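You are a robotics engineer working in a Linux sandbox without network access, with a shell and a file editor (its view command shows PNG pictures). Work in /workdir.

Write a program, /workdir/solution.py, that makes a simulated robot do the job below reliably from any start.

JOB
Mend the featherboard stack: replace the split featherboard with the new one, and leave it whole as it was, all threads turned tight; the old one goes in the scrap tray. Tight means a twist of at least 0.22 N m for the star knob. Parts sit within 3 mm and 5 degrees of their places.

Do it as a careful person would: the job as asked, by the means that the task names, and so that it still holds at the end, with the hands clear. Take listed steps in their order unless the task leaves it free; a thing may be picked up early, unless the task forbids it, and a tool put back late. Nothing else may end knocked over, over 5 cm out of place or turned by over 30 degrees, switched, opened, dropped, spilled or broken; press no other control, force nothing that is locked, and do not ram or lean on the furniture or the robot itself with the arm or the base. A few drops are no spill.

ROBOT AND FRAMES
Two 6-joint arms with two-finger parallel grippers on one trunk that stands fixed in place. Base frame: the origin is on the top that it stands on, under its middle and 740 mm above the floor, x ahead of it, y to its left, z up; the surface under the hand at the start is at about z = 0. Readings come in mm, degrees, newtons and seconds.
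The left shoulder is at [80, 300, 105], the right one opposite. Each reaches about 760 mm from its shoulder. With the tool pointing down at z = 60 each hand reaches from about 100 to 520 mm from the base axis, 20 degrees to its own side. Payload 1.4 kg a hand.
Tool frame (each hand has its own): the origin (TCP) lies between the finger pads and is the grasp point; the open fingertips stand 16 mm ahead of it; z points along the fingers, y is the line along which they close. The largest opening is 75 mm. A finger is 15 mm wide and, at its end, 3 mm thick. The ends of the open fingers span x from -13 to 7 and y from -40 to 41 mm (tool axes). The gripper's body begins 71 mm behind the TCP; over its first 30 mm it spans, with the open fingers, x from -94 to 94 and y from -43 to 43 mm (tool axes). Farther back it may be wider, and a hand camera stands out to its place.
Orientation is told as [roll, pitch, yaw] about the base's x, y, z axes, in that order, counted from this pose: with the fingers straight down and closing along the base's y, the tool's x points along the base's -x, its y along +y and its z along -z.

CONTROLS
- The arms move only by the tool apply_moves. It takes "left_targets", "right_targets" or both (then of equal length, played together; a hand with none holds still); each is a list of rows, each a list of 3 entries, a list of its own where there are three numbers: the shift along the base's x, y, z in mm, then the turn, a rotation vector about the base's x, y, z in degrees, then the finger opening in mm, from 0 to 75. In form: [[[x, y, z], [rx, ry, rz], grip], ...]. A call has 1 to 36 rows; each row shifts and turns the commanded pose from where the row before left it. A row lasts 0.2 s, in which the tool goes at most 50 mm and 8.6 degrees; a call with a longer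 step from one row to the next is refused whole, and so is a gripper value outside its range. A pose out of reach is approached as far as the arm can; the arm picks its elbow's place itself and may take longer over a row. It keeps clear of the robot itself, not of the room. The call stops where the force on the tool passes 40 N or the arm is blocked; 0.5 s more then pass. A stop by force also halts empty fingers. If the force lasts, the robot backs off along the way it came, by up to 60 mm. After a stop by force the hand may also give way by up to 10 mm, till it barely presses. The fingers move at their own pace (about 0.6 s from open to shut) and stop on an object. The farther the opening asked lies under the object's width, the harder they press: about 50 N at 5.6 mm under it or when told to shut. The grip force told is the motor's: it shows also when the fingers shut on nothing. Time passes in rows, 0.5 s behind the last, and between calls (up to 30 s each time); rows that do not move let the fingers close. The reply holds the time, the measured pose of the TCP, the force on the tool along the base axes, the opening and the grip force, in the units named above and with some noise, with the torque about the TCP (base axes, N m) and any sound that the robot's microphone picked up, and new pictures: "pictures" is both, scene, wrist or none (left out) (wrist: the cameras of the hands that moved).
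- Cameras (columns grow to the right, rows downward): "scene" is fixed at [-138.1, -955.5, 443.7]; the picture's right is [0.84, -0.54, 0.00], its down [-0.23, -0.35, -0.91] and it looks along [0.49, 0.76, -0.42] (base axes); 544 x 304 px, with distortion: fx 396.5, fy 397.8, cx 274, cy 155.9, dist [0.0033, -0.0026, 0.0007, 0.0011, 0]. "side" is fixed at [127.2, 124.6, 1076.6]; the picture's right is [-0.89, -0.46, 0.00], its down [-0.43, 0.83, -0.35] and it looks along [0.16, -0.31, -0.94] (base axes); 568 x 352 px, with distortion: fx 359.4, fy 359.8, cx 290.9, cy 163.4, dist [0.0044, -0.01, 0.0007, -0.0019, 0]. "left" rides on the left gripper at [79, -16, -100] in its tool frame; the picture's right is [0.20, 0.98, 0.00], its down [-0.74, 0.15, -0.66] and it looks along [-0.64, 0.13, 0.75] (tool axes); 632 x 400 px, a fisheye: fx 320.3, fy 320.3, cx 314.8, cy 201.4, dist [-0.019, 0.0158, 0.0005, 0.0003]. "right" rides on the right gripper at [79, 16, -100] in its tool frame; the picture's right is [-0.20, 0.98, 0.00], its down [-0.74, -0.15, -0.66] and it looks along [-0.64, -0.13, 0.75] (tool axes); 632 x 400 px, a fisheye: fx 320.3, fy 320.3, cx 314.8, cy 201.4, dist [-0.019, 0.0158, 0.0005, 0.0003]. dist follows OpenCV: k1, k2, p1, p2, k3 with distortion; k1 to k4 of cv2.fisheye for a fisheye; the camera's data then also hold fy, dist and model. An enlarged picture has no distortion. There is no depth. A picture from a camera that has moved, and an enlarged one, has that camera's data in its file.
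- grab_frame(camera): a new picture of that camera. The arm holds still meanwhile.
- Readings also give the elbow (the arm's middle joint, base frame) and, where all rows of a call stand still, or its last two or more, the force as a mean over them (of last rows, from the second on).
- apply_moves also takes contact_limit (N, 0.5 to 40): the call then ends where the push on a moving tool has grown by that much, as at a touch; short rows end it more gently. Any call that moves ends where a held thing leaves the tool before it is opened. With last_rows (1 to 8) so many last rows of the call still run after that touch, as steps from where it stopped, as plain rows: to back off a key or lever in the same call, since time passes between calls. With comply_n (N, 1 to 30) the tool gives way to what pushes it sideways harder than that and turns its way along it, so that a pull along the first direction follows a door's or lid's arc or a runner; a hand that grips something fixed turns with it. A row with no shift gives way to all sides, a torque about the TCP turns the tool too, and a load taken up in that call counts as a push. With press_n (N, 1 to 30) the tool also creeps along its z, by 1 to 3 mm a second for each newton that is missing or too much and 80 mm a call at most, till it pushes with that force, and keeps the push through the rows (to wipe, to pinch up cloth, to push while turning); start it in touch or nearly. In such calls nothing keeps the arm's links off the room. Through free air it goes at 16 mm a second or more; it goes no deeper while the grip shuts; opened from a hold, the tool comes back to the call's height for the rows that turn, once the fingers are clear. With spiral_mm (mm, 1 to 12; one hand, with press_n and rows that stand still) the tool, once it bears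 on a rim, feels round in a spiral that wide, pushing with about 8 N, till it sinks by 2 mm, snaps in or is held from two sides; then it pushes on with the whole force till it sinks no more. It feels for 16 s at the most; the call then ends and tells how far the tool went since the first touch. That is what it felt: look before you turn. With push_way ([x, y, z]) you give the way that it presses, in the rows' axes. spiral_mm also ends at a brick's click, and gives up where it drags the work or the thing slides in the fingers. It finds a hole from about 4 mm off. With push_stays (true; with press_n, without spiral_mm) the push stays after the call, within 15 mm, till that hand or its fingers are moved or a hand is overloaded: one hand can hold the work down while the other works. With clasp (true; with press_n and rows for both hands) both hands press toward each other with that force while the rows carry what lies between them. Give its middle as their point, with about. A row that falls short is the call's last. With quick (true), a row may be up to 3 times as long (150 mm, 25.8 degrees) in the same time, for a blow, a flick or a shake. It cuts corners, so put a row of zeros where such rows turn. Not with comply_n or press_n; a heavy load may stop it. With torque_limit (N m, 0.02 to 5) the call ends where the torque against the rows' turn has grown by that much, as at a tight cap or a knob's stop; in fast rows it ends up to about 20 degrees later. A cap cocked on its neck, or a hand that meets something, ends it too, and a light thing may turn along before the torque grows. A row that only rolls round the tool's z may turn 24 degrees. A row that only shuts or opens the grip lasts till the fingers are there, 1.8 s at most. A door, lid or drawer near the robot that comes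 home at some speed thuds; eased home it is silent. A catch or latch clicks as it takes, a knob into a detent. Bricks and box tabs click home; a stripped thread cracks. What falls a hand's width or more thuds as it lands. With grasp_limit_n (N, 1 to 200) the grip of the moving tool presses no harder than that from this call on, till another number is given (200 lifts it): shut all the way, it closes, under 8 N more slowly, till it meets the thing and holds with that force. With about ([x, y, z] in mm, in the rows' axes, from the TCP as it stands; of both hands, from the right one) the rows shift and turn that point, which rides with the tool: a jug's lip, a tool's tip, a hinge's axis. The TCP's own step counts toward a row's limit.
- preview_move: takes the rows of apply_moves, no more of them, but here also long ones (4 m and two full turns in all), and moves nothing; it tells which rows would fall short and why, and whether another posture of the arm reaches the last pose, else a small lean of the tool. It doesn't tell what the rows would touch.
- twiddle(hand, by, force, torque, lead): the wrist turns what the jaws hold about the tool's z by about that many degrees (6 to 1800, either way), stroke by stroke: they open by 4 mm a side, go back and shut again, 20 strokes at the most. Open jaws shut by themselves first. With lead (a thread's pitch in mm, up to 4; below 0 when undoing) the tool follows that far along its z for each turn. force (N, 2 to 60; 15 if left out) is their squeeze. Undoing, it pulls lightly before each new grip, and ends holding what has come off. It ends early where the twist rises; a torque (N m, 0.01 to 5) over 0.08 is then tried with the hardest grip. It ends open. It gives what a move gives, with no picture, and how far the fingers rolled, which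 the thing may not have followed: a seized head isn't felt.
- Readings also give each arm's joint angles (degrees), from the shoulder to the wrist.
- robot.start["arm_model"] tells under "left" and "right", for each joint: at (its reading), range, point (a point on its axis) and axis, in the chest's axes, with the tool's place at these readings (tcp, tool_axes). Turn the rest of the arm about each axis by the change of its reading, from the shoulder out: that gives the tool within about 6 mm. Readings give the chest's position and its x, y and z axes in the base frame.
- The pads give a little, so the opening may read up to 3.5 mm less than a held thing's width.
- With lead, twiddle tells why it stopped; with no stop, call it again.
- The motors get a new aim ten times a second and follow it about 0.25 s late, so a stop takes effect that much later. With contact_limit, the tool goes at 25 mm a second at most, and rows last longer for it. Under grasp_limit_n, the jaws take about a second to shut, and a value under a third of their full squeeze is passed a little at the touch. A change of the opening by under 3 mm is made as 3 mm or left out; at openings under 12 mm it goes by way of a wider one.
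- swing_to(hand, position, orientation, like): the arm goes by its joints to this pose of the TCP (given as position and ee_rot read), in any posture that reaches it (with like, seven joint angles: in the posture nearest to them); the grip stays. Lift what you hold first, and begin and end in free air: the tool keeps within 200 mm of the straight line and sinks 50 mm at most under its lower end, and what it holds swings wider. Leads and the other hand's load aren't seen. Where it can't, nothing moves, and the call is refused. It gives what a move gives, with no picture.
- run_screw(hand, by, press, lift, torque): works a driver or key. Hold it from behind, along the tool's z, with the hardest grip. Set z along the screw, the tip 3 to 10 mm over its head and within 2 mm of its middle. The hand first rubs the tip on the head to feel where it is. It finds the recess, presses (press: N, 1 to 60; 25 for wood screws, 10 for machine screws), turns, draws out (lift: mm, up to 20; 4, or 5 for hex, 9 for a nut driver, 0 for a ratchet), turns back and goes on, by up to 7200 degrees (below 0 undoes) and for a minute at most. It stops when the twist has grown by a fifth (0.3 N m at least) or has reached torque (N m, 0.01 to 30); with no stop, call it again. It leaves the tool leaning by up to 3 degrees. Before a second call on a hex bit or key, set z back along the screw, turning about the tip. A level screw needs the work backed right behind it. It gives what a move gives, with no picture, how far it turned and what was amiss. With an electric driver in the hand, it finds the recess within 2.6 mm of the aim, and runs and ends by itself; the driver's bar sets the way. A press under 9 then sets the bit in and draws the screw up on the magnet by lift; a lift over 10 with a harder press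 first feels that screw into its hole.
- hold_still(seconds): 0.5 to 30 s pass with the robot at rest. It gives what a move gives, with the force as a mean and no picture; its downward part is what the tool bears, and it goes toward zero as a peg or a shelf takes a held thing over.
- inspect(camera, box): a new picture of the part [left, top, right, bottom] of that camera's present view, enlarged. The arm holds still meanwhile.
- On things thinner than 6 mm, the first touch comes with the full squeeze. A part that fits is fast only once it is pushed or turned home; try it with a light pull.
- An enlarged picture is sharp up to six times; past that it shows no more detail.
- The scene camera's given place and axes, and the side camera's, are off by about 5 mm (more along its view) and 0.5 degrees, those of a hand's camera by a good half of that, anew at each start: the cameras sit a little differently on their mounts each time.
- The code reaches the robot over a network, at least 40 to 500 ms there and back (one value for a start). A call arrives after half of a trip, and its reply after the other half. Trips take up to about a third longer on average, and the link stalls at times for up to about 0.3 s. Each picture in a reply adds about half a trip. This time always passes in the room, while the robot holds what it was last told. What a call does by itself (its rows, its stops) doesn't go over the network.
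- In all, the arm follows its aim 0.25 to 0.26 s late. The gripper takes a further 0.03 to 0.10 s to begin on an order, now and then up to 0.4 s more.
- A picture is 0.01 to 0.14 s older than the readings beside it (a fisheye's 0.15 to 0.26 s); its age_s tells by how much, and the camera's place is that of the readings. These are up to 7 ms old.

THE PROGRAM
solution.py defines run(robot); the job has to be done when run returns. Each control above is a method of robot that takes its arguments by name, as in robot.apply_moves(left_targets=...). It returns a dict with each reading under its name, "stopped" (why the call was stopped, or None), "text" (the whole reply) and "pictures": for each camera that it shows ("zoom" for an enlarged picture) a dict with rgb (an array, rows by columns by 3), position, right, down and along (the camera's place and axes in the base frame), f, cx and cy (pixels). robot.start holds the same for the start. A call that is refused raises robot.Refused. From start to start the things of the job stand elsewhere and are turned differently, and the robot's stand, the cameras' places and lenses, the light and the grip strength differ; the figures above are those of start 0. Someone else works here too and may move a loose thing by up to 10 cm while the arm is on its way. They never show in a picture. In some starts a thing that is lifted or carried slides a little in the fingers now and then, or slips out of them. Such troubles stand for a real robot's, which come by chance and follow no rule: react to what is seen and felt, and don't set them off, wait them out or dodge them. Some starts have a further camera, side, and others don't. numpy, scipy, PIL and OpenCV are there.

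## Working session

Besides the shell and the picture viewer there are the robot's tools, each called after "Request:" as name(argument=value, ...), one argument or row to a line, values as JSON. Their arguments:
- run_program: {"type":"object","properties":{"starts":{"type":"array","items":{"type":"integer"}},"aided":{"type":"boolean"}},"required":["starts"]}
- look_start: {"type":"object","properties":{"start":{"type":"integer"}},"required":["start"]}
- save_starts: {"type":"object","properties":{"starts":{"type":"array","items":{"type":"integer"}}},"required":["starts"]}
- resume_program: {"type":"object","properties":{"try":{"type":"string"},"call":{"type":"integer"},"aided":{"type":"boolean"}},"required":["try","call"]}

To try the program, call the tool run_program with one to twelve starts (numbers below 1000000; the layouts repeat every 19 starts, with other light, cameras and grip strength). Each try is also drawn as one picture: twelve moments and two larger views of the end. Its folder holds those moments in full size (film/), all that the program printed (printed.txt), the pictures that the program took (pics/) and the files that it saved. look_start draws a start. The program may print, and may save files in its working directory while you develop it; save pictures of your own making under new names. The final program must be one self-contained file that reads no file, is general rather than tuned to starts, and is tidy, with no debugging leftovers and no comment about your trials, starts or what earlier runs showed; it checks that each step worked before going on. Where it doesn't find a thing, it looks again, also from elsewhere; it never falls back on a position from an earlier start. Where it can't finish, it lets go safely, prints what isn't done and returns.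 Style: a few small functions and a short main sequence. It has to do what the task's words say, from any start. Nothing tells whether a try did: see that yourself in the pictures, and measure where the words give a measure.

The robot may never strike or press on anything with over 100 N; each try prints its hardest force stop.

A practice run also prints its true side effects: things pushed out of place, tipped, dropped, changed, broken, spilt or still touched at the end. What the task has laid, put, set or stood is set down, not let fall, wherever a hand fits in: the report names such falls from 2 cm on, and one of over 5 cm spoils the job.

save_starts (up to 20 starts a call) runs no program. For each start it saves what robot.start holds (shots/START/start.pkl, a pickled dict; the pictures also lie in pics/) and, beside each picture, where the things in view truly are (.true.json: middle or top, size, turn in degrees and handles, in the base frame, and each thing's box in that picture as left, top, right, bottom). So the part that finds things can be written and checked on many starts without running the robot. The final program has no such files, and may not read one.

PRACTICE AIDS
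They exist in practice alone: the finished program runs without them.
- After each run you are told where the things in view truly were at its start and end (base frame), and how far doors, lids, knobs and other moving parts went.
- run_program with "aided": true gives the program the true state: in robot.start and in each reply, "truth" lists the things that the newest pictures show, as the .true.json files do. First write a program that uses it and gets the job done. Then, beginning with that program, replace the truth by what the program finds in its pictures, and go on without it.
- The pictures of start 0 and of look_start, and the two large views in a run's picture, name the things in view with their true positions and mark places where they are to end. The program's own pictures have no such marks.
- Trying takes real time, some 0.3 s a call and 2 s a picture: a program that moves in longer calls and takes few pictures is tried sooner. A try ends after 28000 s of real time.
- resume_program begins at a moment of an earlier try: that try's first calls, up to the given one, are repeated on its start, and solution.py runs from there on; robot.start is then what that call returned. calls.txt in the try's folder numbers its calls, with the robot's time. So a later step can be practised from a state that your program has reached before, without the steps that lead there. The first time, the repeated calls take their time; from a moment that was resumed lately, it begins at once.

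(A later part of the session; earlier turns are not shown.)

```bash
cd /workdir && sed -n 1,310p src/b_find.py
```

```text
# ---------------------------------------------------------------- the things of the job

Grasp = namedtuple('Grasp', 'T width opening cost give', defaults=[0, 7])  # give: how much narrower the grip may turn out
UPRIGHT = np.array([0, 0, 1.0])
MOST_LEAN = 57
FEET = 118  # how far ahead the robot's feet and its mast take up the table


class Part(Thing):
    """A thing that is handled: its seat on the stack, and the ways in which the jaws can take it.

    The jaws close along one of its axes in closings.  The usual grasp comes from straight above and ends with
    the fingertips so far over its underside.  It is stood upright by way of its first few rests, the stages."""

    def __init__(self, name, solids, seat, tips, closings, stages, heart=None, slack=SEATED, **looks):
        super().__init__(name, solids, pose(seat), slack, **looks)
        self.seat = self.home = pose(seat)
        self.stages, self.heart = self.rests[:stages], self.middle if heart is None else np.array(heart)
        self.closings = [side * np.array(closing, float) for closing in closings for side in (1, -1)]
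        self.usual = self.straight(-UPRIGHT, tips)
        self.width = self.usual[0].width
        self.failed, self.shunned = [], []  # hand poses that did not get hold of it, and places where it did not lie well

    def straight(self, approach, height):
        return [grasp for closing in self.closings if closing[2] == 0
                for grasp in self.grasps(closing, approach, self.heart * (1, 1, 0) + height * UPRIGHT, 0)]

    def grasps(self, closing, approach, tips, cost):
        T = pose(tips - TIP * approach, axes=np.c_[np.cross(closing, approach), closing, approach])
        width = round(np.ptp(self.corners @ closing))
        return [Grasp(T, width, min(width + 18, OPEN), cost), Grasp(T, width, width + 9, cost + 8)]

    def all_grasps(self):
        """Grasps from all round each closing axis, at several depths and places along the part."""
        for closing in self.closings:
            first, depths = (-UPRIGHT, (8, 5, 2, -1)) if closing[2] == 0 else (np.array([1, 0, 0]), (0, -10, -18))
            for approach in [turn(angle * closing) @ first for angle in range(0, 360, 15)]:
                for along, depth in product((0, -18, 18, -35, 35) if self.high[1] > 50 else (0,), depths):
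                    tips = self.heart + (0, along, 0) + depth * approach
                    pads = tips - 3 * approach
                    if ((self.low < pads) & (pads < self.high)).all() and ((tips - self.corners) @ approach).max() < 68:
                        yield from self.grasps(closing, approach, tips, abs(along) / 3 + 3 * min(max(5 - depth, 0), 8))

    def pinches(self):
        return []


class Board(Part):
    """A featherboard; one that is to be scrapped may as well be carried upside down."""

    def __init__(self, name, colour, height, scrap=False):
        ups = [(0, 0, 1), (0, 0, -1), (0, -1, 0)] if scrap else [(0, 0, 1), (0, -1, 0), (0, 0, -1)]
        super().__init__(name, board_shape(colour), (0, 0, height), 2.3, [(1, 0, 0), (0, 0, 1)], 3,
                         ups=ups + [(0, 1, 0), (1, 0, 0), (-1, 0, 0)])
        if scrap:
            self.usual += self.straight(UPRIGHT, 14 - 2.3)

    def texture(self, shot):
        """The stripes in the picture must run the way that the feathers do."""
        T = inv(shot.arm.camera()) @ self.place()
        spots = np.array(list(product(range(16, 35, 3), range(-40, 41), [14 * (inv(T)[2, 3] > 7)])))
        spots = spots[visible(shot, carry(self.place(), spots))]
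        a, b, c, d = shot.view.sample(np.array([shot.view.project(carry(T, spots + (x, y, 0)))
                                                for x in (-0.6, 0.6) for y in (-0.42, 0.42)]))
        along, across = np.abs(a - d).sum(), np.abs(b - c).sum()
        return (across - along) / (across + along + 500)


def strip(name, size, colour, height, tips):
    return Part(name, strip_shape(*size, colour), (0, 0, height), tips, [(1, 0, 0)], 1,
                ups=[(0, 0, 1), (1, 0, 0), (0, 1, 0)], twins=[(0, 0, 0), *180 * np.eye(3)])


class Knob(Part):
    """A star knob, with its seat on the stud at y."""

    def __init__(self, y):
        super().__init__('star knob', knob_shape(), (0, y, 60), 6.5, circle(1, 12)[:6], 4, (0, 0, 20), THREADED,
                         ups=[turn((0, tilt, 0)) @ UPRIGHT for tilt in (0, 57, 105, 180, 90)],
                         twins=[(0, 0, yaw) for yaw in range(0, 360, 60)])
        self.least_match = 0.25  # it is black, and may lie in a dark corner

    def pinches(self):
        """Grasps across the knob as it lies, whatever faces they meet."""
        corners = carry(self.T, self.corners)
        for yaw, pitch, depth in product(range(0, 360, 15), range(-48, 33, 8), (5, 0)):
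            H = hand_pose(carry(self.T, self.heart) - depth * UPRIGHT, yaw, pitch)
            span = carry(inv(H), corners)[:, 1]
            G = inv(self.T) @ H @ pose((0, (span.min() + span.max()) / 2, -TIP))
            yield Grasp(G, round(np.ptp(span)), round(np.ptp(span)) + 12, 5 - depth, 24)


class Bench:
    """Both arms and all that is known to stand on the table."""

    def __init__(self, robot):
        self.worker, self.helper = Arm(robot, 'right'), Arm(robot, 'left')
        self.station = Thing('station', station_shape(), np.eye(4))
        self.tray = Thing('scrap tray', tray_shape())
        self.split = Board('split featherboard', 'old', 6, scrap=True)
        self.new = Board('new featherboard', 'wood', 6)
        self.spacer = strip('spacer', (36, 116, 18), 'blue', 20, 3)
        self.red = Board('red featherboard', 'red', 38)
        self.bar = strip('clamp bar', (24, 112, 8), 'metal', 52, 1.5)
        self.knobs = [Knob(y) for y in STUDS]
        self.new.T = None
        self.parts = [self.split, self.new, self.spacer, self.red, self.bar, *self.knobs]
        self.things = [self.station, self.tray, *self.parts]

    def arms(self):
        return [arm for arm in (self.helper, self.worker) if arm.awake]

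    def standing(self, but=None):
        return [thing for thing in self.things if thing.T is not None and thing.holder is None and thing is not but]

    def held(self, arm):
        return [thing for thing in self.things if thing.holder is arm]

    def look(self, arm, box=CLOSE_UP, subject=None):
        """Take a picture, correct the arm and the things that it shows, and keep it as a shot of the subject."""
        view = arm.picture(box)
        things = self.standing() + self.held(arm)
        before, doubt = [thing.T for thing in things], arm.doubt
        for _ in range(3):
            arm.doubt = doubt
            fit([Shot(arm, view, [arm.hand()])], things)
            if subject not in things or subject.match > 0.72 or not (subject.loose() or subject.holder):
                break
        for thing, T in zip(things, before):
            if not thing.seen():
                thing.T = T
            if thing.edges >= 30:
                thing.missed = thing.match < thing.least_match
        return Shot(copy(arm), view, [thing.frozen() for thing in things + [arm.hand()] if thing is not subject])


# ---------------------------------------------------------------- ways and places

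def bodies(things):
    return [carry(thing.T, solid.corners) for thing in things for solid in thing.solids]


class Relief:
    """The heights of convex bodies over the table, with their outlines widened by a margin."""

    CORNER, SIZE = np.array([-400, -700]), np.array([700, 1600])

    def __init__(self, bodies, margin=0):
        self.heights = np.zeros(self.SIZE[::-1], np.float32)
        for corners in sorted(bodies, key=lambda corners: corners[:, 2].max()):
            outline, top = cv2.convexHull(self.cells(corners)), float(corners[:, 2].max())
            if top > 1:
                cv2.fillConvexPoly(self.heights, outline, top)
                cv2.polylines(self.heights, [outline], True, top, max(2 * margin, 1))

    def cells(self, points):
        return np.clip(np.rint(points[..., :2] - self.CORNER), 0, self.SIZE - 1).astype(np.int32)

    def above(self, points):
        """How high each point lies over what is under it."""
        cells = self.cells(points)
        return points[..., 2] - self.heights[cells[..., 1], cells[..., 0]]


def aloft(bench, arm, way):
    """For each of these hand poses, the least height at which the hand and its load pass over all other things."""
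    ground = Relief(bodies(bench.standing()), 20)
    points = np.vstack([hand_points(round(max(arm.width, arm.grip)))] + [carry(t.T, t.points) for t in bench.held(arm)])
    return [T[2, 3] + 11 - min(ground.above(carry(T, points)).min(), carry(T, points)[:, 2].min() - 32) for T in way]


def travel(bench, arm, *targets):
    """Bring the hand through the targets, round the arm's foot and as low as things allow; it turns far only upright."""
    stops = [arm.spelt(T) for T in (arm.pose(arm.aim), *targets)]
    if abs(stops[-1][3] - stops[0][3]) > 45:
        stops = [stops[0], *[stop * (1, 1, 1, 1, 0, 0) for stop in stops], stops[-1]]
    way = np.vstack([np.linspace(a, b, int(max(norm((b - a)[:2]) / 24, np.abs(b - a)[3:].sum() / 7.5) + 0.7), endpoint=False)
                     for a, b in zip(stops, stops[1:])])
    out, berth = way[:, :2] - arm.foot(), min(180, *[norm(stop[:2] - arm.foot()) for stop in stops])
    way[:, :2] += unit(out) * np.maximum(berth - norm(out, axis=1, keepdims=True), 0)
    way = [arm.pose(arm.aim), *[hand_pose(c[:3], *c[3:]) for c in way[1:]], targets[-1]]
    heights = np.maximum(maximum_filter1d(aloft(bench, arm, way), 3), min(stops[0][2], stops[-1][2]))
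    arm.go(*[at_height(T, z) for T, z in zip(way, heights)], targets[-1])


def route(part, A, B):
    """The poses by which a part goes from A to B; a long one leaves and enters the stack on the side away from the fence."""
    if isinstance(part, Knob) or (apart(A, part.seat) < 20) == (apart(B, part.seat) < 20):
        return [A, B]
    return [A, pose((-part.high[0] - 22, 0, 0)) @ min(A, B, key=lambda T: apart(T, part.seat)), B]


def bring(bench, arm, part, T):
    travel(bench, arm, *[P @ inv(part.T) for P in route(part, part.place(), T)[1:]])


def reach(arm, H):
    """The arm's room for a hand at H and on the way there."""
    return min(arm.room(H), arm.room(backed(H, 42), 9), arm.room(raised(H, 45), 9))


def lean(H):
    """The angle between the fingers and straight down."""
    return 180 - tilt_of(H)


def strain(H):
    return (lean(H) / 9) ** 2


def suits(rest, G, opening, spare=0):
    """Tell whether a hand that holds a part at G can set it down at this rest."""
    return lean(rest @ G) < MOST_LEAN + 2 * spare and carry(rest @ G, hand_points(opening))[:, 2].min() > 0.5 - spare


def grasps_toward(part, rest):
    """The grasps in which the part can be set down at this rest."""
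    return [g._replace(cost=g.cost + strain(rest @ g.T)) for g in part.all_grasps() if suits(rest, g.T, g.opening)]


def usual_at(part, T):
    return [grasp for grasp in part.usual if lean(T @ grasp.T) < 15]


def headroom(ground, H, opening):
    """How far over the ground the hand stays on its way to H and back."""
    return min(ground.above(carry(backed(H, by), hand_points(opening))).min() for by in (0, 20, 42))


def best_grasp(bench, arm, part, grasps):
    """Of these grasps the one that is most upright, easiest on the joints and clearest of other things; or None."""
    grounds = [Relief(bodies(bench.standing(part)), margin) for margin in (1, 3, 5, 8)]
    best, least = None, np.inf
    for cost, grasp in sorted(((g.cost + strain(part.T @ g.T), g) for g in grasps), key=lambda entry: entry[0]):
        H = part.T @ grasp.T
        cost += 25 * sum(np.abs(gap(H, other)).max() < 15 for other in part.failed)
        if cost < least and lean(H) < MOST_LEAN:
            tight = sum(headroom(ground, H, grasp.opening) < 0.5 for ground in grounds)
            room = reach(arm, H) if tight < len(grounds) and cost + 12 * tight < least else 0
            cost += 12 * tight + max(15 - room, 0)
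            if room > 2 and cost < least:
                best, least = grasp, cost
    return best


def lanes(part, T):
    """The stretches of table over which the part is carried between the stack and a pose."""
    prints = [carry(pose(P[:3, 3] * (1, 1, 0), yaw_of(P)), part.corners) for P in route(part, part.seat, T)]
    return [np.vstack(pair) for pair in zip(prints, prints[1:])]


def free_place(bench, arm, part, G, stage, near, barred=()):
    """The nearest pose at which the arm can put down the part, held at G, for the working arm to go on with it."""
    rest, others, arms = part.stages[stage], bodies(bench.standing(part)), (arm, bench.worker)
    ground = Relief(others + [block(-25, FENCE, -90, 90, 0, 9, 'table').corners], 26)
    ways, close = Relief(barred, 8), Relief(others, 6)
    onward = usual_at(part, rest) or sorted((g for g in grasps_toward(part, part.stages[stage - 1]) if suits(rest, g.T, g.opening)),
                                            key=lambda g: g.cost + strain(rest @ g.T))[:8]
    spots = np.array(list(product(range(-200, 61, 10), range(-400, 401, 10), [0])))
    spots = spots[(ground.above(spots) > -1) & (ways.above(spots) > -1) & (carry(inv(arm.base), spots)[:, 0] > 185)
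                  & np.all([norm(spots[:, :2] - a.foot(), axis=1) < 400 for a in arms], axis=0)]
    yaws, feet, unreachable = np.arange(0, 360, 30), [a.foot() for a in arms], set()
    turns = np.abs(wrap(yaws + hand_angles(rest @ G)[0] - hand_angles(part.place() @ G)[0]))
    for k in np.argsort(norm(spots[:, :2] - near[:2, 3], axis=1)[:, None] + turns / 2, axis=None):
        spot, yaw = spots[k // len(yaws)], yaws[k % len(yaws)]
        posture = tuple((np.hypot(x, y) // 25, (np.degrees(np.arctan2(y, x)) - yaw) // 20) for x, y in spot[:2] - feet)
        T = pose(spot, yaw) @ rest
        if (posture not in unreachable and min(relief.above(carry(T, part.points)).min() for relief in (ground, ways)) > -1
                and headroom(close, T @ G, min(part.width + 18, OPEN)) > -4):
            clear = [g for g in onward if headroom(close, T @ g.T, g.opening) > 0.5]
            if clear and reach(arm, T @ G) > 6 and any(reach(bench.worker, T @ g.T) > 6 for g in clear):
                return T
            unreachable.update([posture] if clear else [])
    return None


def parking(bench, arm, part, G, near):
    """A free pose for the part, held at G, as nearly upright as that grasp allows; or None."""
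    places = (free_place(bench, arm, part, G, stage, near, part.shunned) for stage, rest in enumerate(part.stages)
              if suits(rest, G, min(part.width + 16, OPEN), 4))
    return next((T for T in places if T is not None), None)


def plan_parking(bench, parts):
    """Give each of these parts of the stack a place on the table, such that none will be carried over another."""
    barred, places = lanes(bench.split, bench.tray.T) + lanes(bench.new, bench.new.T), [part.T for part in parts]
    for part in parts:
        grasp = max(part.usual, key=lambda g: bench.worker.room(part.seat @ g.T))
        home = free_place(bench, bench.worker, part, grasp.T, 0, part.seat, barred)
        if home is not None:
            part.T = part.home = home
            barred += lanes(part, home)
    for part, T in zip(parts, places):
        part.T = T


def vantage(arm, bearing, radius, height=135):
    """A hand pose from which to look down; the bearing counts from straight ahead toward the other arm."""
    yaw = yaw_of(arm.base) + (bearing if arm.side == 'right' else -bearing)
    return hand_pose(carry(pose((*arm.foot(), height), yaw), (radius, 0, 0)), yaw)


def vantages(arm):
    return [vantage(arm, bearing, radius) for bearing in (10, -15, 35, -40, 55) for radius in (270, 170, 350)]


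def viewpoints(bench, arm, points, height):
    """Two hand poses at about a height, turned well apart, from which the camera sees the most of these points."""
```

```bash
cd /workdir && sed -n 311,608p src/b_find.py
```

```text
    def worth(H):
        hand = Thing('hand', arm.hand().solids, H)
        shown = visible(Shot(arm, arm.lens, bench.standing() + [hand]), points, H @ arm.mount).mean()
        return shown - abs(arm.spelt(H)[3] - arm.spelt(arm.pose())[3]) / 1000

    middle, height = pose(points.mean(0)), np.clip(height, 100, 145)
    bearing, radius = arm.bearing(middle), np.clip(norm(middle[:2, 3] - arm.foot()), 165, 600 - 2 * height)
    spots = carry(pose((*arm.foot(), height), bearing), np.r_[circle(0, 1), circle(30, 4)] + (radius, 0, 0))
    poses = [hand_pose(spot, bearing + yaw) for spot in spots for yaw in range(-105, 106, 35)]
    poses = sorted((H for H in poses if arm.room(H) > 2), key=worth, reverse=True)
    return poses[:1] + [H for H in poses if abs(wrap(yaw_of(H) - yaw_of(poses[0]))) > 60][:1]


# ---------------------------------------------------------------- finding things

def visible(shot, points, camera=None):
    """Which of these points the shot shows, or would show with the camera at another pose."""
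    back = inv(shot.arm.camera() if camera is None else camera)
    P = carry(back, points)
    free = shot.view.shows(P)
    scene = [(solid, back @ thing.place()) for thing in shot.screens for solid in thing.solids]
    free[free] = cast(scene, unit(P[free]))[0] > norm(P[free], axis=1) - 3
    return free


def tint(colours):
    """Colours on a scale on which light and shade count for little."""
    logs = np.log(np.asarray(colours, np.float32) + 15)
    return logs - 0.7 * logs.mean(-1, keepdims=True)


def blurred(image, *widths):
    return sum(cv2.GaussianBlur(image, (0, 0), width) * width for width in widths)


class Clues:
    """What each pixel of a fisheye picture says for a thing: its colour, and edges that nothing known explains."""

    def __init__(self, shot, thing, limit=FENCE + 20):
        arm, view, screens = shot
        self.view, self.camera, self.thing = view, arm.camera(), thing
        self.points, self.normals = skin(thing.corners, 100)
        image = cv2.resize(view.image, None, fx=0.5, fy=0.5, interpolation=cv2.INTER_AREA)
        self.shape = image.shape[:2]
        rays = view.rays(np.indices(self.shape)[::-1].reshape(2, -1).T * 2 + 0.5)
        scene = [(solid, inv(self.camera) @ other.place()) for other in screens for solid in other.solids]
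        self.depth, hit, _ = cast(scene, rays)
        self.rays = rays @ self.camera[:3, :3].T
        spots = carry(self.camera, rays * np.minimum(self.depth, self.camera[2, 3] / np.maximum(-self.rays[:, 2], 0.01))[:, None])
        hand = np.array([solid.colour == 'finger' for solid, _ in scene] + [False])[hit].reshape(self.shape)
        near = (view.shows(100 * rays) & (self.rays[:, 2] < -0.5) & ~maximum_filter(hand, 5).ravel()
                & (spots[:, 0] < limit) & (carry(inv(arm.base), spots)[:, 0] > FEET))
        bare = near & (hit < 0)

        colours = tint(image).reshape(-1, 3)
        plain = bare & (self.rays[:, 2] < -0.7) & (norm(colours - tint(COLOURS['table']), axis=1) < 0.5)
        if plain.any():
            colours += tint(COLOURS['table']) - np.median(colours[plain], axis=0)
        known = tint([COLOURS[solid.colour] for solid, _ in scene] + [COLOURS['table']])[hit]
        step = tint(COLOURS[thing.colour]) - known
        size = norm(step, axis=1) + 1e-6
        share = ((colours - known) * step).sum(1) / size ** 2
        astray = norm(colours - known - share[:, None] * step, axis=1) / size
        sheen = 0.25 * (thing.colour == 'metal') * (hit >= 0)  # gloss makes any surface look a little like metal
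        fill = np.clip(3 * (share - astray - sheen) - 1, -1, 1) * np.clip(size / 0.3, 0, 1) ** 2 * np.where(astray > 0.7, 0.4, 1)
        self.fill = blurred((fill * near).reshape(self.shape), 1).ravel()
        self.seeds = self.fill > 0.3
        self.grain = None
        if thing.colour == 'metal':  # bright metal has the table's colour
            self.grain = grain(image, (bare | self.seeds).reshape(self.shape)).ravel()
            self.seeds |= np.abs(self.grain) > 0.6

    def cells(self, pixels):
        return np.ravel_multi_index(np.rint(pixels / 2 - 0.25).astype(int).T[::-1], self.shape, mode='clip')

    def score(self, R, t):
        """For poses given as rotations and shifts: about the share of the thing's outline that the picture bears out."""
        R, t = R.transpose(0, 2, 1) @ self.camera[:3, :3], (t[:, None] - self.camera[:3, 3]) @ self.camera[:3, :3]
        P = (self.points @ R + t).reshape(-1, 3)
        k = self.cells(self.view.project(P))
        area = np.abs(((self.normals @ R).reshape(-1, 3) * unit(P)).sum(1))
        score = 2 * (self.fill[k] * area * (norm(P, axis=1) < self.depth[k] + 6)).reshape(len(R), -1).mean(1)
        if self.grain is not None:
            solid = self.thing.solids[0]
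            a, b = (self.view.project((points[::3] @ R + t).reshape(-1, 3)) for points in (solid.points, solid.points + solid.ways))
            score += (self.grain[self.cells(a)] * (unit(b - a) @ (1, -1j)) ** 2).real.reshape(len(R), -1).mean(1)
        return score

    def climb(self, score, rest=None, ground=None):
        """Poses that score well, the best first: at a given rest, or tumbled anyhow onto the ground."""
        def dropped(R, t):
            if ground:
                t[:, 2] -= ground.above(np.r_[self.points, self.thing.corners[::3]] @ R.transpose(0, 2, 1) + t[:, None]).min(1)
            return R, t

        if self.seeds.sum() < 20:
            return []
        count, kept, brood, axes = (8000, 80, 20, (1, 1, 1)) if ground else (3000, 40, 12, (0, 0, 1))
        R = Rotation.from_quat(RANDOM.normal(size=(count, 4)) * (*axes, 1)).as_matrix() @ (np.eye(3) if ground else rest[:3, :3])
        offset = np.einsum('nij,nj->ni', R, RANDOM.choice(self.points, count))
        level = -(self.points @ R[:, 2].T).min(0) if ground else rest[2, 3]
        k = RANDOM.choice(np.flatnonzero(self.seeds), count)
        distance = np.minimum((level + offset[:, 2] - self.camera[2, 3]) / self.rays[k, 2], self.depth[k] if ground else np.inf)
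        R, t = dropped(R, self.camera[:3, 3] + self.rays[k] * distance[:, None] - offset)
        best = np.argsort(-score(R, t))[:kept]
        for spread in np.geomspace(12, 1, 10):
            steps = RANDOM.normal(size=(kept * brood, 2, 3)) * [(1, 1, 0), axes] * spread
            steps[::brood] = 0
            R, t = R[best].repeat(brood, 0), t[best].repeat(brood, 0)
            turned = Rotation.from_rotvec(1.3 * steps[:, 1], degrees=True).as_matrix() @ R
            R, t = dropped(turned, t + steps[:, 0] + (R - turned) @ self.thing.middle)
            scores = score(R, t)
            best = scores.reshape(kept, brood).argmax(1) + np.arange(kept) * brood
        return [(scores[k], pose(t[k], axes=R[k])) for k in best[np.argsort(-scores[best])] if scores[k] > 0.12]


def grain(image, free):
    """The sharp edges in the free part of a picture, as complex numbers with twice the angle of their direction."""
    light = np.log(image.mean(2) + 15)
    light -= cv2.GaussianBlur(light, (0, 0), 2)
    way = cv2.Scharr(light, -1, 0, 1) / 32 - 1j * cv2.Scharr(light, -1, 1, 0) / 32
    way = way ** 2 / (np.abs(way) ** 2 + max(5 * np.median(np.abs(way[free])), 0.012) ** 2)
    way *= cv2.erode(free.astype(np.uint8), np.ones((7, 7)))
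    return (blurred(way.real, 1, 3) + 1j * blurred(way.imag, 1, 3)) / 2


def twin_near(thing, T, near):
    """Of the poses in which the thing looks as it does at T, the one that is nearest to a rest and least turned from near."""
    return max((T @ twin for twin in thing.twins),
               key=lambda T: 30 * max(rest[2, :3] @ T[2, :3] for rest in thing.rests) + (T[:3, :3] * near[:3, :3]).sum())


def distinct(thing, guesses, count):
    """The first few of these poses that differ from one another."""
    kept = []
    for score, T in guesses:
        if len(kept) < count and all(np.abs(gap(T @ twin, other)).max() > 20 for _, other in kept for twin in thing.twins):
            kept.append((score, T))
    return kept


def guesses(bench, shots, thing):
    """Poses at which the shots may show a loose thing, each with its slack; the likeliest first."""
    def score(R, t):
        return sum(c.score(R, t) for c in clues) / len(clues)

    clues = [Clues(shot, thing) for shot in shots]
    richest = max(clues, key=lambda c: c.seeds.sum())
    found = [(*guess, ABOUT_LEVEL) for rest in thing.rests for guess in distinct(thing, richest.climb(score, rest), 2)]
    if thing in bench.parts:
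        ground = Relief([corners for corners in bodies(bench.standing(thing)) if np.ptp(corners[:, 0]) > 10])
        found += [(*guess, ASKEW) for guess in distinct(thing, richest.climb(score, ground=ground), 5)]
    found = sorted((guess for guess in found if guess[1][0, 3] < FENCE + 15), key=lambda guess: -guess[0])
    return [(T, slack) for score, T, slack in found if score > 0.5 * found[0][0]]


def come_to_rest(bench, thing):
    """Lay a loose thing flat if it nearly lies so; else tell how much it speaks against its pose that it should fall."""
    others = bodies(bench.standing(thing))
    ground, points = Relief(others), carry(thing.T, thing.points)
    rest, T = max(product(thing.rests, thing.T @ np.array(thing.twins)), key=lambda pair: pair[0][2, :3] @ pair[1][2, :3])
    lean = np.degrees(np.cross(T[:3, :3] @ rest[2, :3], UPRIGHT))
    flat = at_height(nudge(np.r_[0, 0, 0, lean], thing.centre()) @ T, rest[2, 3])
    if norm(carry(flat - T, thing.corners), axis=1).max() < 5 and ground.above(carry(flat, thing.points)).min() > -1.5:
        thing.lay(flat, LYING)
        return 0
    thing.lay(thing.T, ABOUT_LEVEL)
    beside = Relief(others, 3).above(points)
    sunk_or_floating = thing.bottom() < -4 or ground.above(points).min() > 3
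    unpropped = np.maximum(beside, beside - points[:, 2] + 4).min() > 3
    return 0.05 + 0.15 * sunk_or_floating + 0.15 * unpropped


def identify(bench, shots, thing, tries):
    """Fit the thing to the shots from each of these poses and slacks; keep the best fit if it is a sure one."""
    best, most = (0.0, 0, thing.T, thing.slack), 0.52
    for thing.T, thing.slack in tries:
        for _ in range(2):
            trial = [shot._replace(arm=copy(shot.arm)) for shot in shots]
            fit(trial, [thing])
        thing.match += 0.25 * np.mean([thing.texture(shot) for shot in trial])
        if thing.match > 0.6 and thing.edges > min(thing.size / 2, 60):
            whole = thing.holder or any(visible(shot, carry(thing.T, thing.corners)).mean() > 0.6 for shot in trial)
            merit = thing.match - (come_to_rest(bench, thing) if thing.loose() else 0)
            if whole and merit > most:
                best, most = (thing.match, thing.edges, thing.T, thing.slack), merit
    thing.match, thing.edges, thing.T, thing.slack = best
    return thing.seen()


def look_for(bench, arm, thing, places, tries):
    """Take shots from these places, and identify the thing in them; give the likeliest poses even if none is sure."""
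    shots, thing.T = [], None
    for place in places:
        travel(bench, arm, place)
        shots.append(bench.look(arm, None))
    tries = tries + guesses(bench, shots, thing)
    if identify(bench, shots, thing, tries) and thing in bench.parts:
        turned = [thing.T @ nudge(np.r_[0, 0, 0, half_turn], thing.middle) for half_turn in 180 * np.eye(3)]
        identify(bench, shots, thing, [(thing.T, thing.slack)] + [(T, ASKEW) for T in turned])
    return tries if thing.T is None else [(thing.T, ASKEW)]


def search(bench, arm, thing, near):
    """Look for a thing from one place after another, first round a pose, and from two sides at what may be it."""
    thing.lay(None, LYING)
    around = at_height(near, 15)[:3, 3] + circle(60, 12)
    for place in viewpoints(bench, arm, around, 140) + sorted(vantages(arm), key=lambda place: apart(place, near)):
        with suppress(Trouble):
            for T, slack in look_for(bench, arm, thing, [place], [])[:1]:
                thing.T, corners = None, carry(T, thing.corners)
                closer = viewpoints(bench, arm, corners, max(corners[:, 2].max() + 65, 0.7 * thing.size))
                look_for(bench, arm, thing, closer or [place], [(T, slack)])
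        if thing.T is not None:
            thing.T = twin_near(thing, thing.T, near)
            return True
    return False


def find(bench, thing, near):
    """Find a thing that lies loose, with the other arm if the working arm does not see it."""
    if search(bench, bench.worker, thing, near):
        return
    call_helper(bench)
    found = search(bench, bench.helper, thing, near)
    retire(bench, bench.helper)
    if not found:
        raise Trouble(f'the {thing.name} is nowhere to be seen')


def retire(bench, arm):
    travel(bench, arm, vantage(arm, -5, 200))


def wake(arm):
    """Raise the hand and learn how its camera sits, with the bare table behind the fingers."""
    arm.awake = True
    arm.go(at_height(arm.pose(), 132))
    for bearing in (0, 30, -30):
        arm.go(vantage(arm, bearing, 130, 128))
        if arm.find_mount():
            return
    raise Trouble(f'the {arm.side} camera does not show the fingers')


def call_helper(bench):
    retire(bench, bench.worker)
    if not bench.helper.awake:
        bench.helper.base = bench.worker.base
        wake(bench.helper)


def lock_on(bench, arm):
    """Tie the arm to the station's frame, if its camera shows the stack from where it is."""
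    view, read, doubt = arm.picture(None), arm.camera(), arm.doubt
    marks = [Thing(t.name, t.solids, t.T) for t in (bench.station, bench.split, bench.spacer, bench.red, bench.bar)]

    def matches():
        arm.error = np.zeros(9)
        for _ in range(3):
            arm.doubt = doubt
            fit([Shot(arm, view, [arm.hand(), *bench.knobs])], marks)
        return sum(t.match * t.edges for t in marks) > 0.6 * max(sum(t.edges for t in marks), 400)

    def score(R, t):
        return sum(c.score(R, t + R @ (c.thing.seat - bench.red.seat)[:3, 3]) for c in clues)

    clues = [Clues(Shot(arm, view, [arm.hand()]), part, np.inf) for part in (bench.red, bench.spacer, *bench.knobs)]
    for c in clues:
        c.fill = np.clip(c.fill, -0.15, 0.3 if c.thing in bench.knobs else 1)  # the parts hide one another
    for _, T in distinct(bench.red, clues[0].climb(score, bench.red.seat), 8):
        arm.base = bench.red.seat @ inv(T)
        if matches():
            base = arm.camera() @ inv(read)
            arm.base = pose((*base[:2, 3], 0), yaw_of(base))
            if matches():
                arm.doubt = 4 * arm.doubt
                return True
    arm.base, arm.error, arm.doubt = np.eye(4), np.zeros(9), doubt
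    return False


def survey(bench):
    """Find the stack, learn the arm's errors on it, and find the tray and the new featherboard."""
    arm = bench.worker
    wake(arm)
    for place in vantages(arm):
        arm.go(place)
        if lock_on(bench, arm):
            break
    else:
        raise Trouble('the stack is nowhere to be seen')
    for side in (-1, 1):
        travel(bench, arm, hand_pose((0, 45 * side, 125), 60 * side))
        bench.look(arm, None)
        bench.look(arm)
    find(bench, bench.tray, vantage(arm, -30, 350))
    find(bench, bench.new, vantage(arm, 45, 330))
```

```bash
cd /workdir && cat src/c_job.py
```

```text
# ---------------------------------------------------------------- handling

SLIDING = np.array([1, 1, 2, 1.5, 1, 0.7])  # the slack of a part anywhere on the studs


def jogged(part, T):
    """Poses near T to which the part may have turned, each with its slack."""
    turns = [(0, 0, 0), (0, 8, 0), (0, -8, 0)] + [(0, 0, 20), (0, 0, -20)] * isinstance(part, Knob)
    return [(T @ nudge(np.r_[0, 0, 0, angles], part.heart), ASKEW) for angles in turns]


def expect(bench, arm, part):
    shot = bench.look(arm, subject=part)
    if part.missed and not (part.loose() and identify(bench, [shot], part, jogged(part, part.T))):
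        raise Trouble(f'the {part.name} is not where it should be')


def holds(arm):
    return arm.grip == 0 and arm.width > 3


def expect_grip(arm, part, grasp):
    if not -grasp.give < arm.width - grasp.width < 4:
        raise Trouble(f'the jaws missed the {part.name}')


def hold(arm, part, grasps):
    """Note the part as held in the nearest of these grasps; the jaws have centred it and squared it up."""
    T, spins = inv(arm.pose()) @ part.T, isinstance(part, Knob)
    ideal = min((inv(grasp.T) for grasp in grasps), key=lambda ideal: norm(gap(T, ideal)[3:]))
    part.T = nudge(gap(T, ideal) * (1, 0, 1, 0, 1, spins), ideal[:3, 3]) @ ideal
    slanting = abs(ideal[2, 2]) < 0.99
    part.slack, part.holder = HELD + (slanting, 0, 2 * slanting, 0, slanting, 4 * spins), arm


def watch(bench, arm, part):
    """Look with a part in the hand, and find it anew between the fingers if it has slid."""
    if not holds(arm):
        raise Trouble(f'the {part.name} slipped out')
    before, slack = part.T, part.slack
    shot = bench.look(arm, subject=part)
    if not part.seen() or norm(gap(part.T, before)[:3]) > 1.5:
        identify(bench, [shot], part, jogged(part, before))
        part.slack = slack


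def let_go(arm, part, T, slack):
    """Ease off, open the jaws and draw back from the part."""
    here = arm.pose()
    part.lay(T, slack)
    arm.play(arm.rows([here], 6) + arm.rest() + arm.rest(part.width + 16))
    arm.go(backed(here, 35), speed=12)


def lift(bench, arm, part):
    """Raise the gripped part straight up till it is clear of all round it; square it first if it is cocked on the studs."""
    start, square = arm.pose(), at_height(part.seat, part.place()[2, 3])
    if np.abs(gap(part.place(), square)[[0, 1, 5]]).max() < 4 and 3 < tilt_of(part.place()) < 15:
        start = square @ inv(part.T)
    top = at_height(start, max(start[2, 3], *aloft(bench, arm, [start])))
    arm.play(arm.rows([start, top], 8) + arm.rest())
    if top[2, 3] - arm.pose()[2, 3] > 14 and holds(arm):
        let_go(arm, part, part.place(), ABOUT_LEVEL)
        raise Trouble(f'the {part.name} is caught on something')
    watch(bench, arm, part)


def pick(bench, arm, part, grasp):
    """Close in on the part step by step, looking each time; then take it and lift it."""
    part.width = grasp.width
    part.failed.append(part.T @ grasp.T)
    arm.rest(grasp.opening)
    travel(bench, arm, backed(part.T @ grasp.T, 42))
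    for distance in (24, 8):
        expect(bench, arm, part)
        arm.settle(backed(part.T @ grasp.T, distance), 1.0, 4)
    expect(bench, arm, part)
    arm.play(arm.rows([part.T @ grasp.T], 4) + arm.rest() + arm.rest(0))
    expect_grip(arm, part, grasp)
    hold(arm, part, [grasp])
    lift(bench, arm, part)
    part.failed.clear()


def set_down(bench, arm, part, T):
    """Lower the held part toward a pose till it bears, let go of it and see how it lies."""
    watch(bench, arm, part)
    arm.go(raised(T, 16) @ inv(part.T), speed=10)
    arm.play(arm.rows([raised(T, -5) @ inv(part.T)], 4) + arm.rest())
    if not holds(arm):
        raise Trouble(f'the {part.name} slipped out')
    let_go(arm, part, pose(gap(part.place(), T)[:3] * (1, 1, 0)) @ T, LYING)
    bench.look(arm, subject=part)
    if part.missed:
        locate(bench, part, part.T)


def park(bench, arm, part, near=None):
    """Put the held part down on a free spot."""
    T = parking(bench, arm, part, inv(part.T), part.home if near is None else near)
    if T is None:
        raise Trouble(f'there is no room on the table for the {part.name}')
    bring(bench, arm, part, raised(T, 25))
    set_down(bench, arm, part, T)


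def scrap(bench, arm, part):
    """Lay the held part in the middle of the tray."""
    def middle():
        rest = min(part.stages, key=lambda rest: lean(rest @ inv(part.T)))
        ways = [bench.tray.T @ pose((0, 0, TRAY_FLOOR), yaw) @ pose((-part.middle[0], 0, 0)) @ rest for yaw in (0, 180)]
        return max(ways, key=lambda T: min(reach(arm, T @ inv(part.T)), 12) - abs(wrap(yaw_of(T) - yaw_of(part.place()))) / 90)

    bring(bench, arm, part, raised(middle(), 38))
    bench.look(arm, None)
    if not bench.tray.seen():
        find(bench, bench.tray, bench.tray.T)
    bring(bench, arm, part, raised(middle(), 38))
    set_down(bench, arm, part, middle())


def slip_over(bench, arm, part, goal):
    """Bring the held part's holes over the tips of the studs, trying round about where it bears on them."""
    bring(bench, arm, part, at_height(goal, STUD_TOP + 10))
    watch(bench, arm, part)
    for k, offset in enumerate(np.r_[circle(0, 2), circle(1.5, 6), circle(0, 1), circle(3, 10)]):
        over = pose(offset) @ at_height(goal, STUD_TOP)
        arm.go(raised(over, 5) @ inv(part.T), speed=8)
        if k % 2 == 0:
            watch(bench, arm, part)
        arm.settle(raised(over, 3) @ inv(part.T), 0.7, 4)
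        arm.push(raised(over, -8) @ inv(part.T), speed=3)
        if not holds(arm):
            raise Trouble(f'the {part.name} slipped out')
        if part.place()[2, 3] < STUD_TOP - 3.5:
            return
    raise Trouble(f'the {part.name} does not go over the studs')


def on_studs(bench, arm, part, heights, rolls=(0,)):
    """Look whether the part is on the studs at about one of these heights; note if it is on its seat."""
    turns, slack = ([(0, 0, a) for a in (0, 20, -20)], THREADED) if isinstance(part, Knob) else ([(a, 0, 0) for a in rolls], SLIDING)
    tries = [(at_height(part.seat, z) @ pose(axes=turn(a)), slack) for z in heights for a in turns]
    if not identify(bench, [bench.look(arm, subject=part)], part, tries):
        return False
    if slack is SLIDING:
        holes = carry(inv(part.seat) @ part.T, [(0, y, 0) for y in STUDS]) - [(0, y, 0) for y in STUDS]
        part.lay(*((part.seat, SEATED) if np.abs(holes).max() < 2.4 else (part.T, LYING)))
    return True


def stack(bench, arm, part):
    """Lead the held part down the studs, stir it past their shoulders and press it on its seat."""
    slip_over(bench, arm, part, part.seat)
    shoulders = at_height(part.seat, SHOULDER - 6) @ inv(part.T)
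    stirred = [pose(offset) @ shoulders for offset in circle(5, 8)]
    arm.push(shoulders, *stirred, stirred[0], shoulders)
    for press in (5, 12):
        arm.push(raised(part.seat, -press) @ inv(part.T))
        if part.place()[2, 3] < part.seat[2, 3] + 2:
            break
    let_go(arm, part, part.seat, SEATED)
    if not on_studs(bench, arm, part, [part.seat[2, 3]]):
        raise Trouble(f'the {part.name} is not on its seat')


# ---------------------------------------------------------------- the knobs

PITCH = 1.25
TIGHT = 0.55  # N m as read, which leaves a margin for the wrist's own friction


def turn_rows(arm, knob, yaw, rise=0.0, spin=8):
    """Rows that turn the jaws about the knob's stud to a yaw, counted from the arm's bearing."""
    level = knob.T[2, 3] + knob.usual[0].T[2, 3] + rise
    return arm.rows([hand_pose((*knob.seat[:2, 3], level), arm.bearing(knob.seat) + yaw)], 25, spin) + arm.rest()


def grip_knob(arm, knob, yaw):
    arm.play(turn_rows(arm, knob, yaw, spin=16), quick=True)
    arm.learn_aim()
    arm.play(turn_rows(arm, knob, yaw) + arm.rest(0))
    expect_grip(arm, knob, knob.usual[0])


def hover_over(bench, arm, knob, yaw):
    knob.width = knob.usual[0].width
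    arm.rest(knob.width + 18)
    travel(bench, arm, hand_pose(knob.T[:3, 3] + (0, 0, 55), arm.bearing(knob.seat) + yaw))
    bench.look(arm)


def comes_off(arm, knob, yaw):
    """Pull lightly at the gripped knob; if it rises, note it as held."""
    level = arm.pose()[2, 3]
    arm.play(turn_rows(arm, knob, yaw, 11))
    if arm.pose()[2, 3] < level + 5.5:
        return False
    knob.T = raised(knob.T, arm.pose()[2, 3] - level)
    hold(arm, knob, knob.usual)
    return True


def unscrew(bench, arm, knob):
    """Undo a knob by half turns till a light pull lifts it."""
    hover_over(bench, arm, knob, -90)
    for _ in range(30):
        grip_knob(arm, knob, -90)
        knob.T = at_height(knob.T, min(knob.T[2, 3] + PITCH / 2, STUD_TOP - 6))
        arm.play(turn_rows(arm, knob, 90, spin=16), quick=True)
        if comes_off(arm, knob, 90):
            return lift(bench, arm, knob)
        arm.play(turn_rows(arm, knob, 90) + arm.rest(knob.width + 18))
    raise Trouble('a star knob does not come off')


def tighten(arm, knob):
    """Turn the gripped knob on in small steps, as far as the wrist can; tell whether it has come tight."""
    yaw = wrap(hand_angles(arm.pose())[0] - arm.bearing(knob.seat))
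    while arm.twist < TIGHT and yaw > -86:
        yaw -= 4
        arm.play(turn_rows(arm, knob, yaw))
    return arm.twist >= TIGHT


def run_down(bench, arm, knob):
    """Turn the gripped knob on by half turns till it is tight, and see how far down it is."""
    for stroke in range(30):
        arm.play(turn_rows(arm, knob, 90, -4))
        arm.play(turn_rows(arm, knob, -90, -4), torque_limit=0.2)
        if tighten(arm, knob):
            break
        if stroke == 2 and comes_off(arm, knob, -90):
            raise Trouble('a star knob has not taken its thread')
        knob.T = at_height(knob.T, np.clip(knob.T[2, 3] - PITCH / 2, knob.seat[2, 3], STUD_TOP - 7))
        arm.play(turn_rows(arm, knob, -90) + arm.rest(knob.width + 18))
        grip_knob(arm, knob, 90)
    else:
        raise Trouble('a star knob does not come tight')
    let_go(arm, knob, knob.T, THREADED)
    if not on_studs(bench, arm, knob, [knob.seat[2, 3]]) or knob.T[2, 3] > knob.seat[2, 3] + 4:
        raise Trouble('a star knob is not down on its seat')
    knob.slack = SEATED


def screw_on(bench, arm, knob):
    """Set the held knob on its stud and run it down."""
    goal = knob.seat @ pose(yaw=arm.bearing(knob.seat) + 90 - hand_angles(inv(knob.T))[0])
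    slip_over(bench, arm, knob, goal)
    knob.lay(at_height(goal, arm.pose()[2, 3] - knob.usual[0].T[2, 3]), THREADED)
    run_down(bench, arm, knob)


def retighten(bench, arm, knob):
    try:
        hover_over(bench, arm, knob, 90)
        grip_knob(arm, knob, 90)
        run_down(bench, arm, knob)
    except Trouble:
        knob.lay(None, LYING)
        move(bench, knob, screw_on, seated)


# ---------------------------------------------------------------- parts that lie badly

def park_and_check(bench, arm, part, near):
    """Park a part that may topple, and see from two sides how it lies, unless it stands too tall to be looked down on."""
    park(bench, arm, part, near)
    if part.centre()[2] < 40 and arm is bench.worker:
        locate(bench, part, part.T)


def regrasp(bench, arm, part):
    """Take the part in any way that there is, and put it down more upright or more in the open."""
    near = part.T
    for grasps in [grasps_toward(part, rest) for rest in part.stages] + [part.pinches()]:
        grasp = best_grasp(bench, arm, part, grasps)
        if grasp and parking(bench, arm, part, grasp.T, near) is not None:
            pick(bench, arm, part, grasp)
            park_and_check(bench, arm, part, near)
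            return True
    return False


def drag_step(bench, arm, part, H):
    """The shift that takes the part, under a hand at H, into the open; one that stands on edge is toppled face up."""
    def worth(step):
        rubbing = max((ground.above(moved + share * step) < -1.5).mean() for share in np.linspace(0.1, 1, 10))
        cramped = (around.above(points + step) < -1).mean()
        off_reach = max(abs(norm((H[:3, 3] + step)[:2] - arm.foot()) - 280) - 60, 0)
        across = unit(step) @ part.T[:3, 2] * (not isinstance(part, Knob))
        toppling = 4 * abs(across) - across * isinstance(part, Board)
        return toppling - 30 * rubbing - 3 * cramped - off_reach / 40 - norm(step) / 200 + RANDOM.normal(0, 0.1)

    ground, around = (Relief(bodies(bench.standing(part)), margin) for margin in (0, 30))
    points = carry(part.T, part.points)
    moved = np.r_[points, carry(H, hand_points(0))[::8]]
    steps = sorted(np.vstack([circle(length, 24) for length in (30, 60, 100, 150)]), key=worth, reverse=True)
    return next((pose(step) for step in steps if arm.room(pose(step) @ H) > 2), np.eye(4))


def drag(bench, arm, part):
    """Press the shut fingertips on the part and draw it along."""
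    top = pose(carry(part.T, part.heart) + 200 * UPRIGHT, axes=DOWN)
    top = top @ pose(cast([(solid, inv(top) @ part.T) for solid in part.solids], UPRIGHT[None])[0] * UPRIGHT)
    hands = [raised(backed(hand_pose(top[:3, 3], yaw, pitch, roll), TIP), 2) for yaw in range(0, 360, 20)
             for pitch, roll in [(0, 0), *circle(28, 8)[:, :2], *circle(54, 8)[:, :2]]]
    touch = best_grasp(bench, arm, part, [Grasp(inv(part.T) @ H, 0, 0) for H in hands])
    if touch is None:
        raise Trouble(f'the {part.name} is out of reach')
    part.failed.append(part.T @ touch.T)
    arm.rest(0)
    travel(bench, arm, raised(part.T @ touch.T, 25))
    expect(bench, arm, part)
    arm.settle(raised(part.T @ touch.T, 6), 1.5, 3)
    step, H = drag_step(bench, arm, part, part.T @ touch.T), raised(part.T @ touch.T, -10)
    arm.play(arm.rows([H, step @ H, step @ raised(H, 40)], 6) + arm.rest() + arm.rest(40))
    locate(bench, part, step @ part.T)


def hand_over(bench, part):
    """Have the other arm bring the part nearer."""
    helper, near = bench.helper, part.T
    call_helper(bench)
    if not search(bench, helper, part, near):
        raise Trouble(f'the {helper.side} arm does not see the {part.name}')
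    if not regrasp(bench, helper, part):
        drag(bench, helper, part)
    retire(bench, helper)
    find(bench, part, part.T)


def take(bench, part):
    """Get the part into the working hand in a usual grasp: off its thread, or from however it lies."""
    arm = bench.worker
    if part.slack is THREADED:
        return unscrew(bench, arm, part)
    for _ in range(5):
        grasp = best_grasp(bench, arm, part, usual_at(part, part.T))
        if grasp:
            return pick(bench, arm, part, grasp)
        if norm(part.T[:2, 3] - arm.foot()) > 400 and carry(inv(arm.base), part.T[:3, 3])[1] > -60:
            hand_over(bench, part)
        elif not regrasp(bench, arm, part):
            drag(bench, arm, part)
    raise Trouble(f'the {part.name} cannot be taken up')


def locate(bench, part, near):
    """Find a part that may have gone astray, and then any other that was missed at its place and is not under it."""
    arm = bench.worker
    part.lay(None, LYING)
    if bench.helper.awake:
        retire(bench, bench.helper)
    if apart(near, part.seat) < 40:
        travel(bench, arm, hand_pose((*part.seat[:2, 3], 125), arm.bearing(part.seat) + 70))
        on_studs(bench, arm, part, np.arange(part.seat[2, 3], STUD_TOP + 4, 7), (0, 6, -6))
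    if part.T is None:
        find(bench, part, near)
    cover = Relief(bodies([part]), 10)
    for other in bench.parts:
        if other.missed and other.loose() and other is not bench.split and cover.above(carry(other.T, other.points)).min() > -1:
            find(bench, other, other.T)


def back_off(arm):
    """Open the jaws a little and draw the hand out of whatever it has got into."""
    here = arm.pose()
    arm.play(arm.rows([here]) + arm.rest(max(arm.width + 10, 30)))
    if here[2, 3] < 120:
        arm.play(arm.rows([backed(here, 25)], 8) + arm.rest())
        arm.go(at_height(arm.pose(), max(arm.pose()[2, 3], 110)), speed=12)


def recover(bench, part, near):
    """After a mishap, put down what is still held, or else get the hands clear and find out where the part is."""
    arm = part.holder
    if arm and holds(arm):
        lift(bench, arm, part)
        return park_and_check(bench, arm, part, part.home)
    part.lay(None, LYING)
    for arm in bench.arms():
        back_off(arm)
    locate(bench, part, near)


# ---------------------------------------------------------------- the job

def aside(bench, part):
    clear = Relief(bodies(bench.standing(part)), 16).above(carry(part.T, part.points)).min() > -1
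    return part.slack is LYING and part.bottom() < 4 and clear


def scrapped(bench, part):
    return (np.abs(carry(inv(bench.tray.T) @ part.T, part.corners)) < (60, 98, 25)).all()


def seated(bench, part):
    return part.slack is SEATED


def move(bench, part, deliver, done):
    """Take a part and deliver it, starting over from where it is after each mishap."""
    near, lost = part.seat, part.T is None
    for _ in range(12):
        try:
            if lost:
                recover(bench, part, near)
            if not done(bench, part):
                near = part.T
                take(bench, part)
                deliver(bench, bench.worker, part)
            if done(bench, part):
                return
            part.shunned += bodies([part])
            lost = False
        except Trouble as trouble:
            print(f'Trying again: {trouble}.')
            near, lost = near if part.T is None else part.place(), True
    raise Trouble(f'the {part.name} could not be put in its place')


def take_apart(bench, parts):
    """Undo the knobs and lay them and these parts on the table, from the top down."""
    for knob in bench.knobs:
        knob.slack = THREADED
    for part in bench.knobs + parts[::-1]:
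        move(bench, part, park, aside)
        checkpoint(bench, part.name)


def build_up(bench, parts):
    """Stack these parts and tighten both knobs; tell whether the stack is as low as it was."""
    for part in parts:
        move(bench, part, stack, seated)
        checkpoint(bench, part.name)
    for knob in bench.knobs:
        move(bench, knob, screw_on, seated)
        checkpoint(bench, 'knob')
    retighten(bench, bench.worker, bench.knobs[0])
    return all(knob.T[2, 3] < knob.seat[2, 3] + 1.3 for knob in bench.knobs)


def mend(bench):
    upper = [bench.spacer, bench.red, bench.bar]
    survey(bench)
    plan_parking(bench, upper + bench.knobs[::-1])
    checkpoint(bench, 'survey')
    take_apart(bench, upper)
    move(bench, bench.split, scrap, scrapped)
    checkpoint(bench, 'apart')
    if not build_up(bench, [bench.new] + upper):
        take_apart(bench, upper)
        if not build_up(bench, upper):
            raise Trouble('the knobs are tight, but stand higher than before')


def clear_hands(bench):
    """Set down whatever is still held, right where it is, and move the hands away."""
    for arm in bench.arms():
        for part in bench.held(arm):
            drop = Relief(bodies(bench.standing())).above(carry(part.place(), part.points)).min()
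            arm.play(arm.rows([raised(arm.pose(), -drop - 3)], 4) + arm.rest())
            part.lay(part.place(), ABOUT_LEVEL)
        with suppress(Trouble):
            back_off(arm)
            retire(bench, arm)


def run(robot):
    bench = Bench(robot)
    try:
        mend(bench)
        print('The stack is mended and the split featherboard is in the scrap tray.')
    except Trouble as trouble:
        print(f'Not done: {trouble}.')
        for part in bench.parts:
            if part.T is None or not (scrapped if part is bench.split and bench.tray.T is not None else seated)(bench, part):
                print(f'The {part.name} is not in its place.')
    clear_hands(bench)
```

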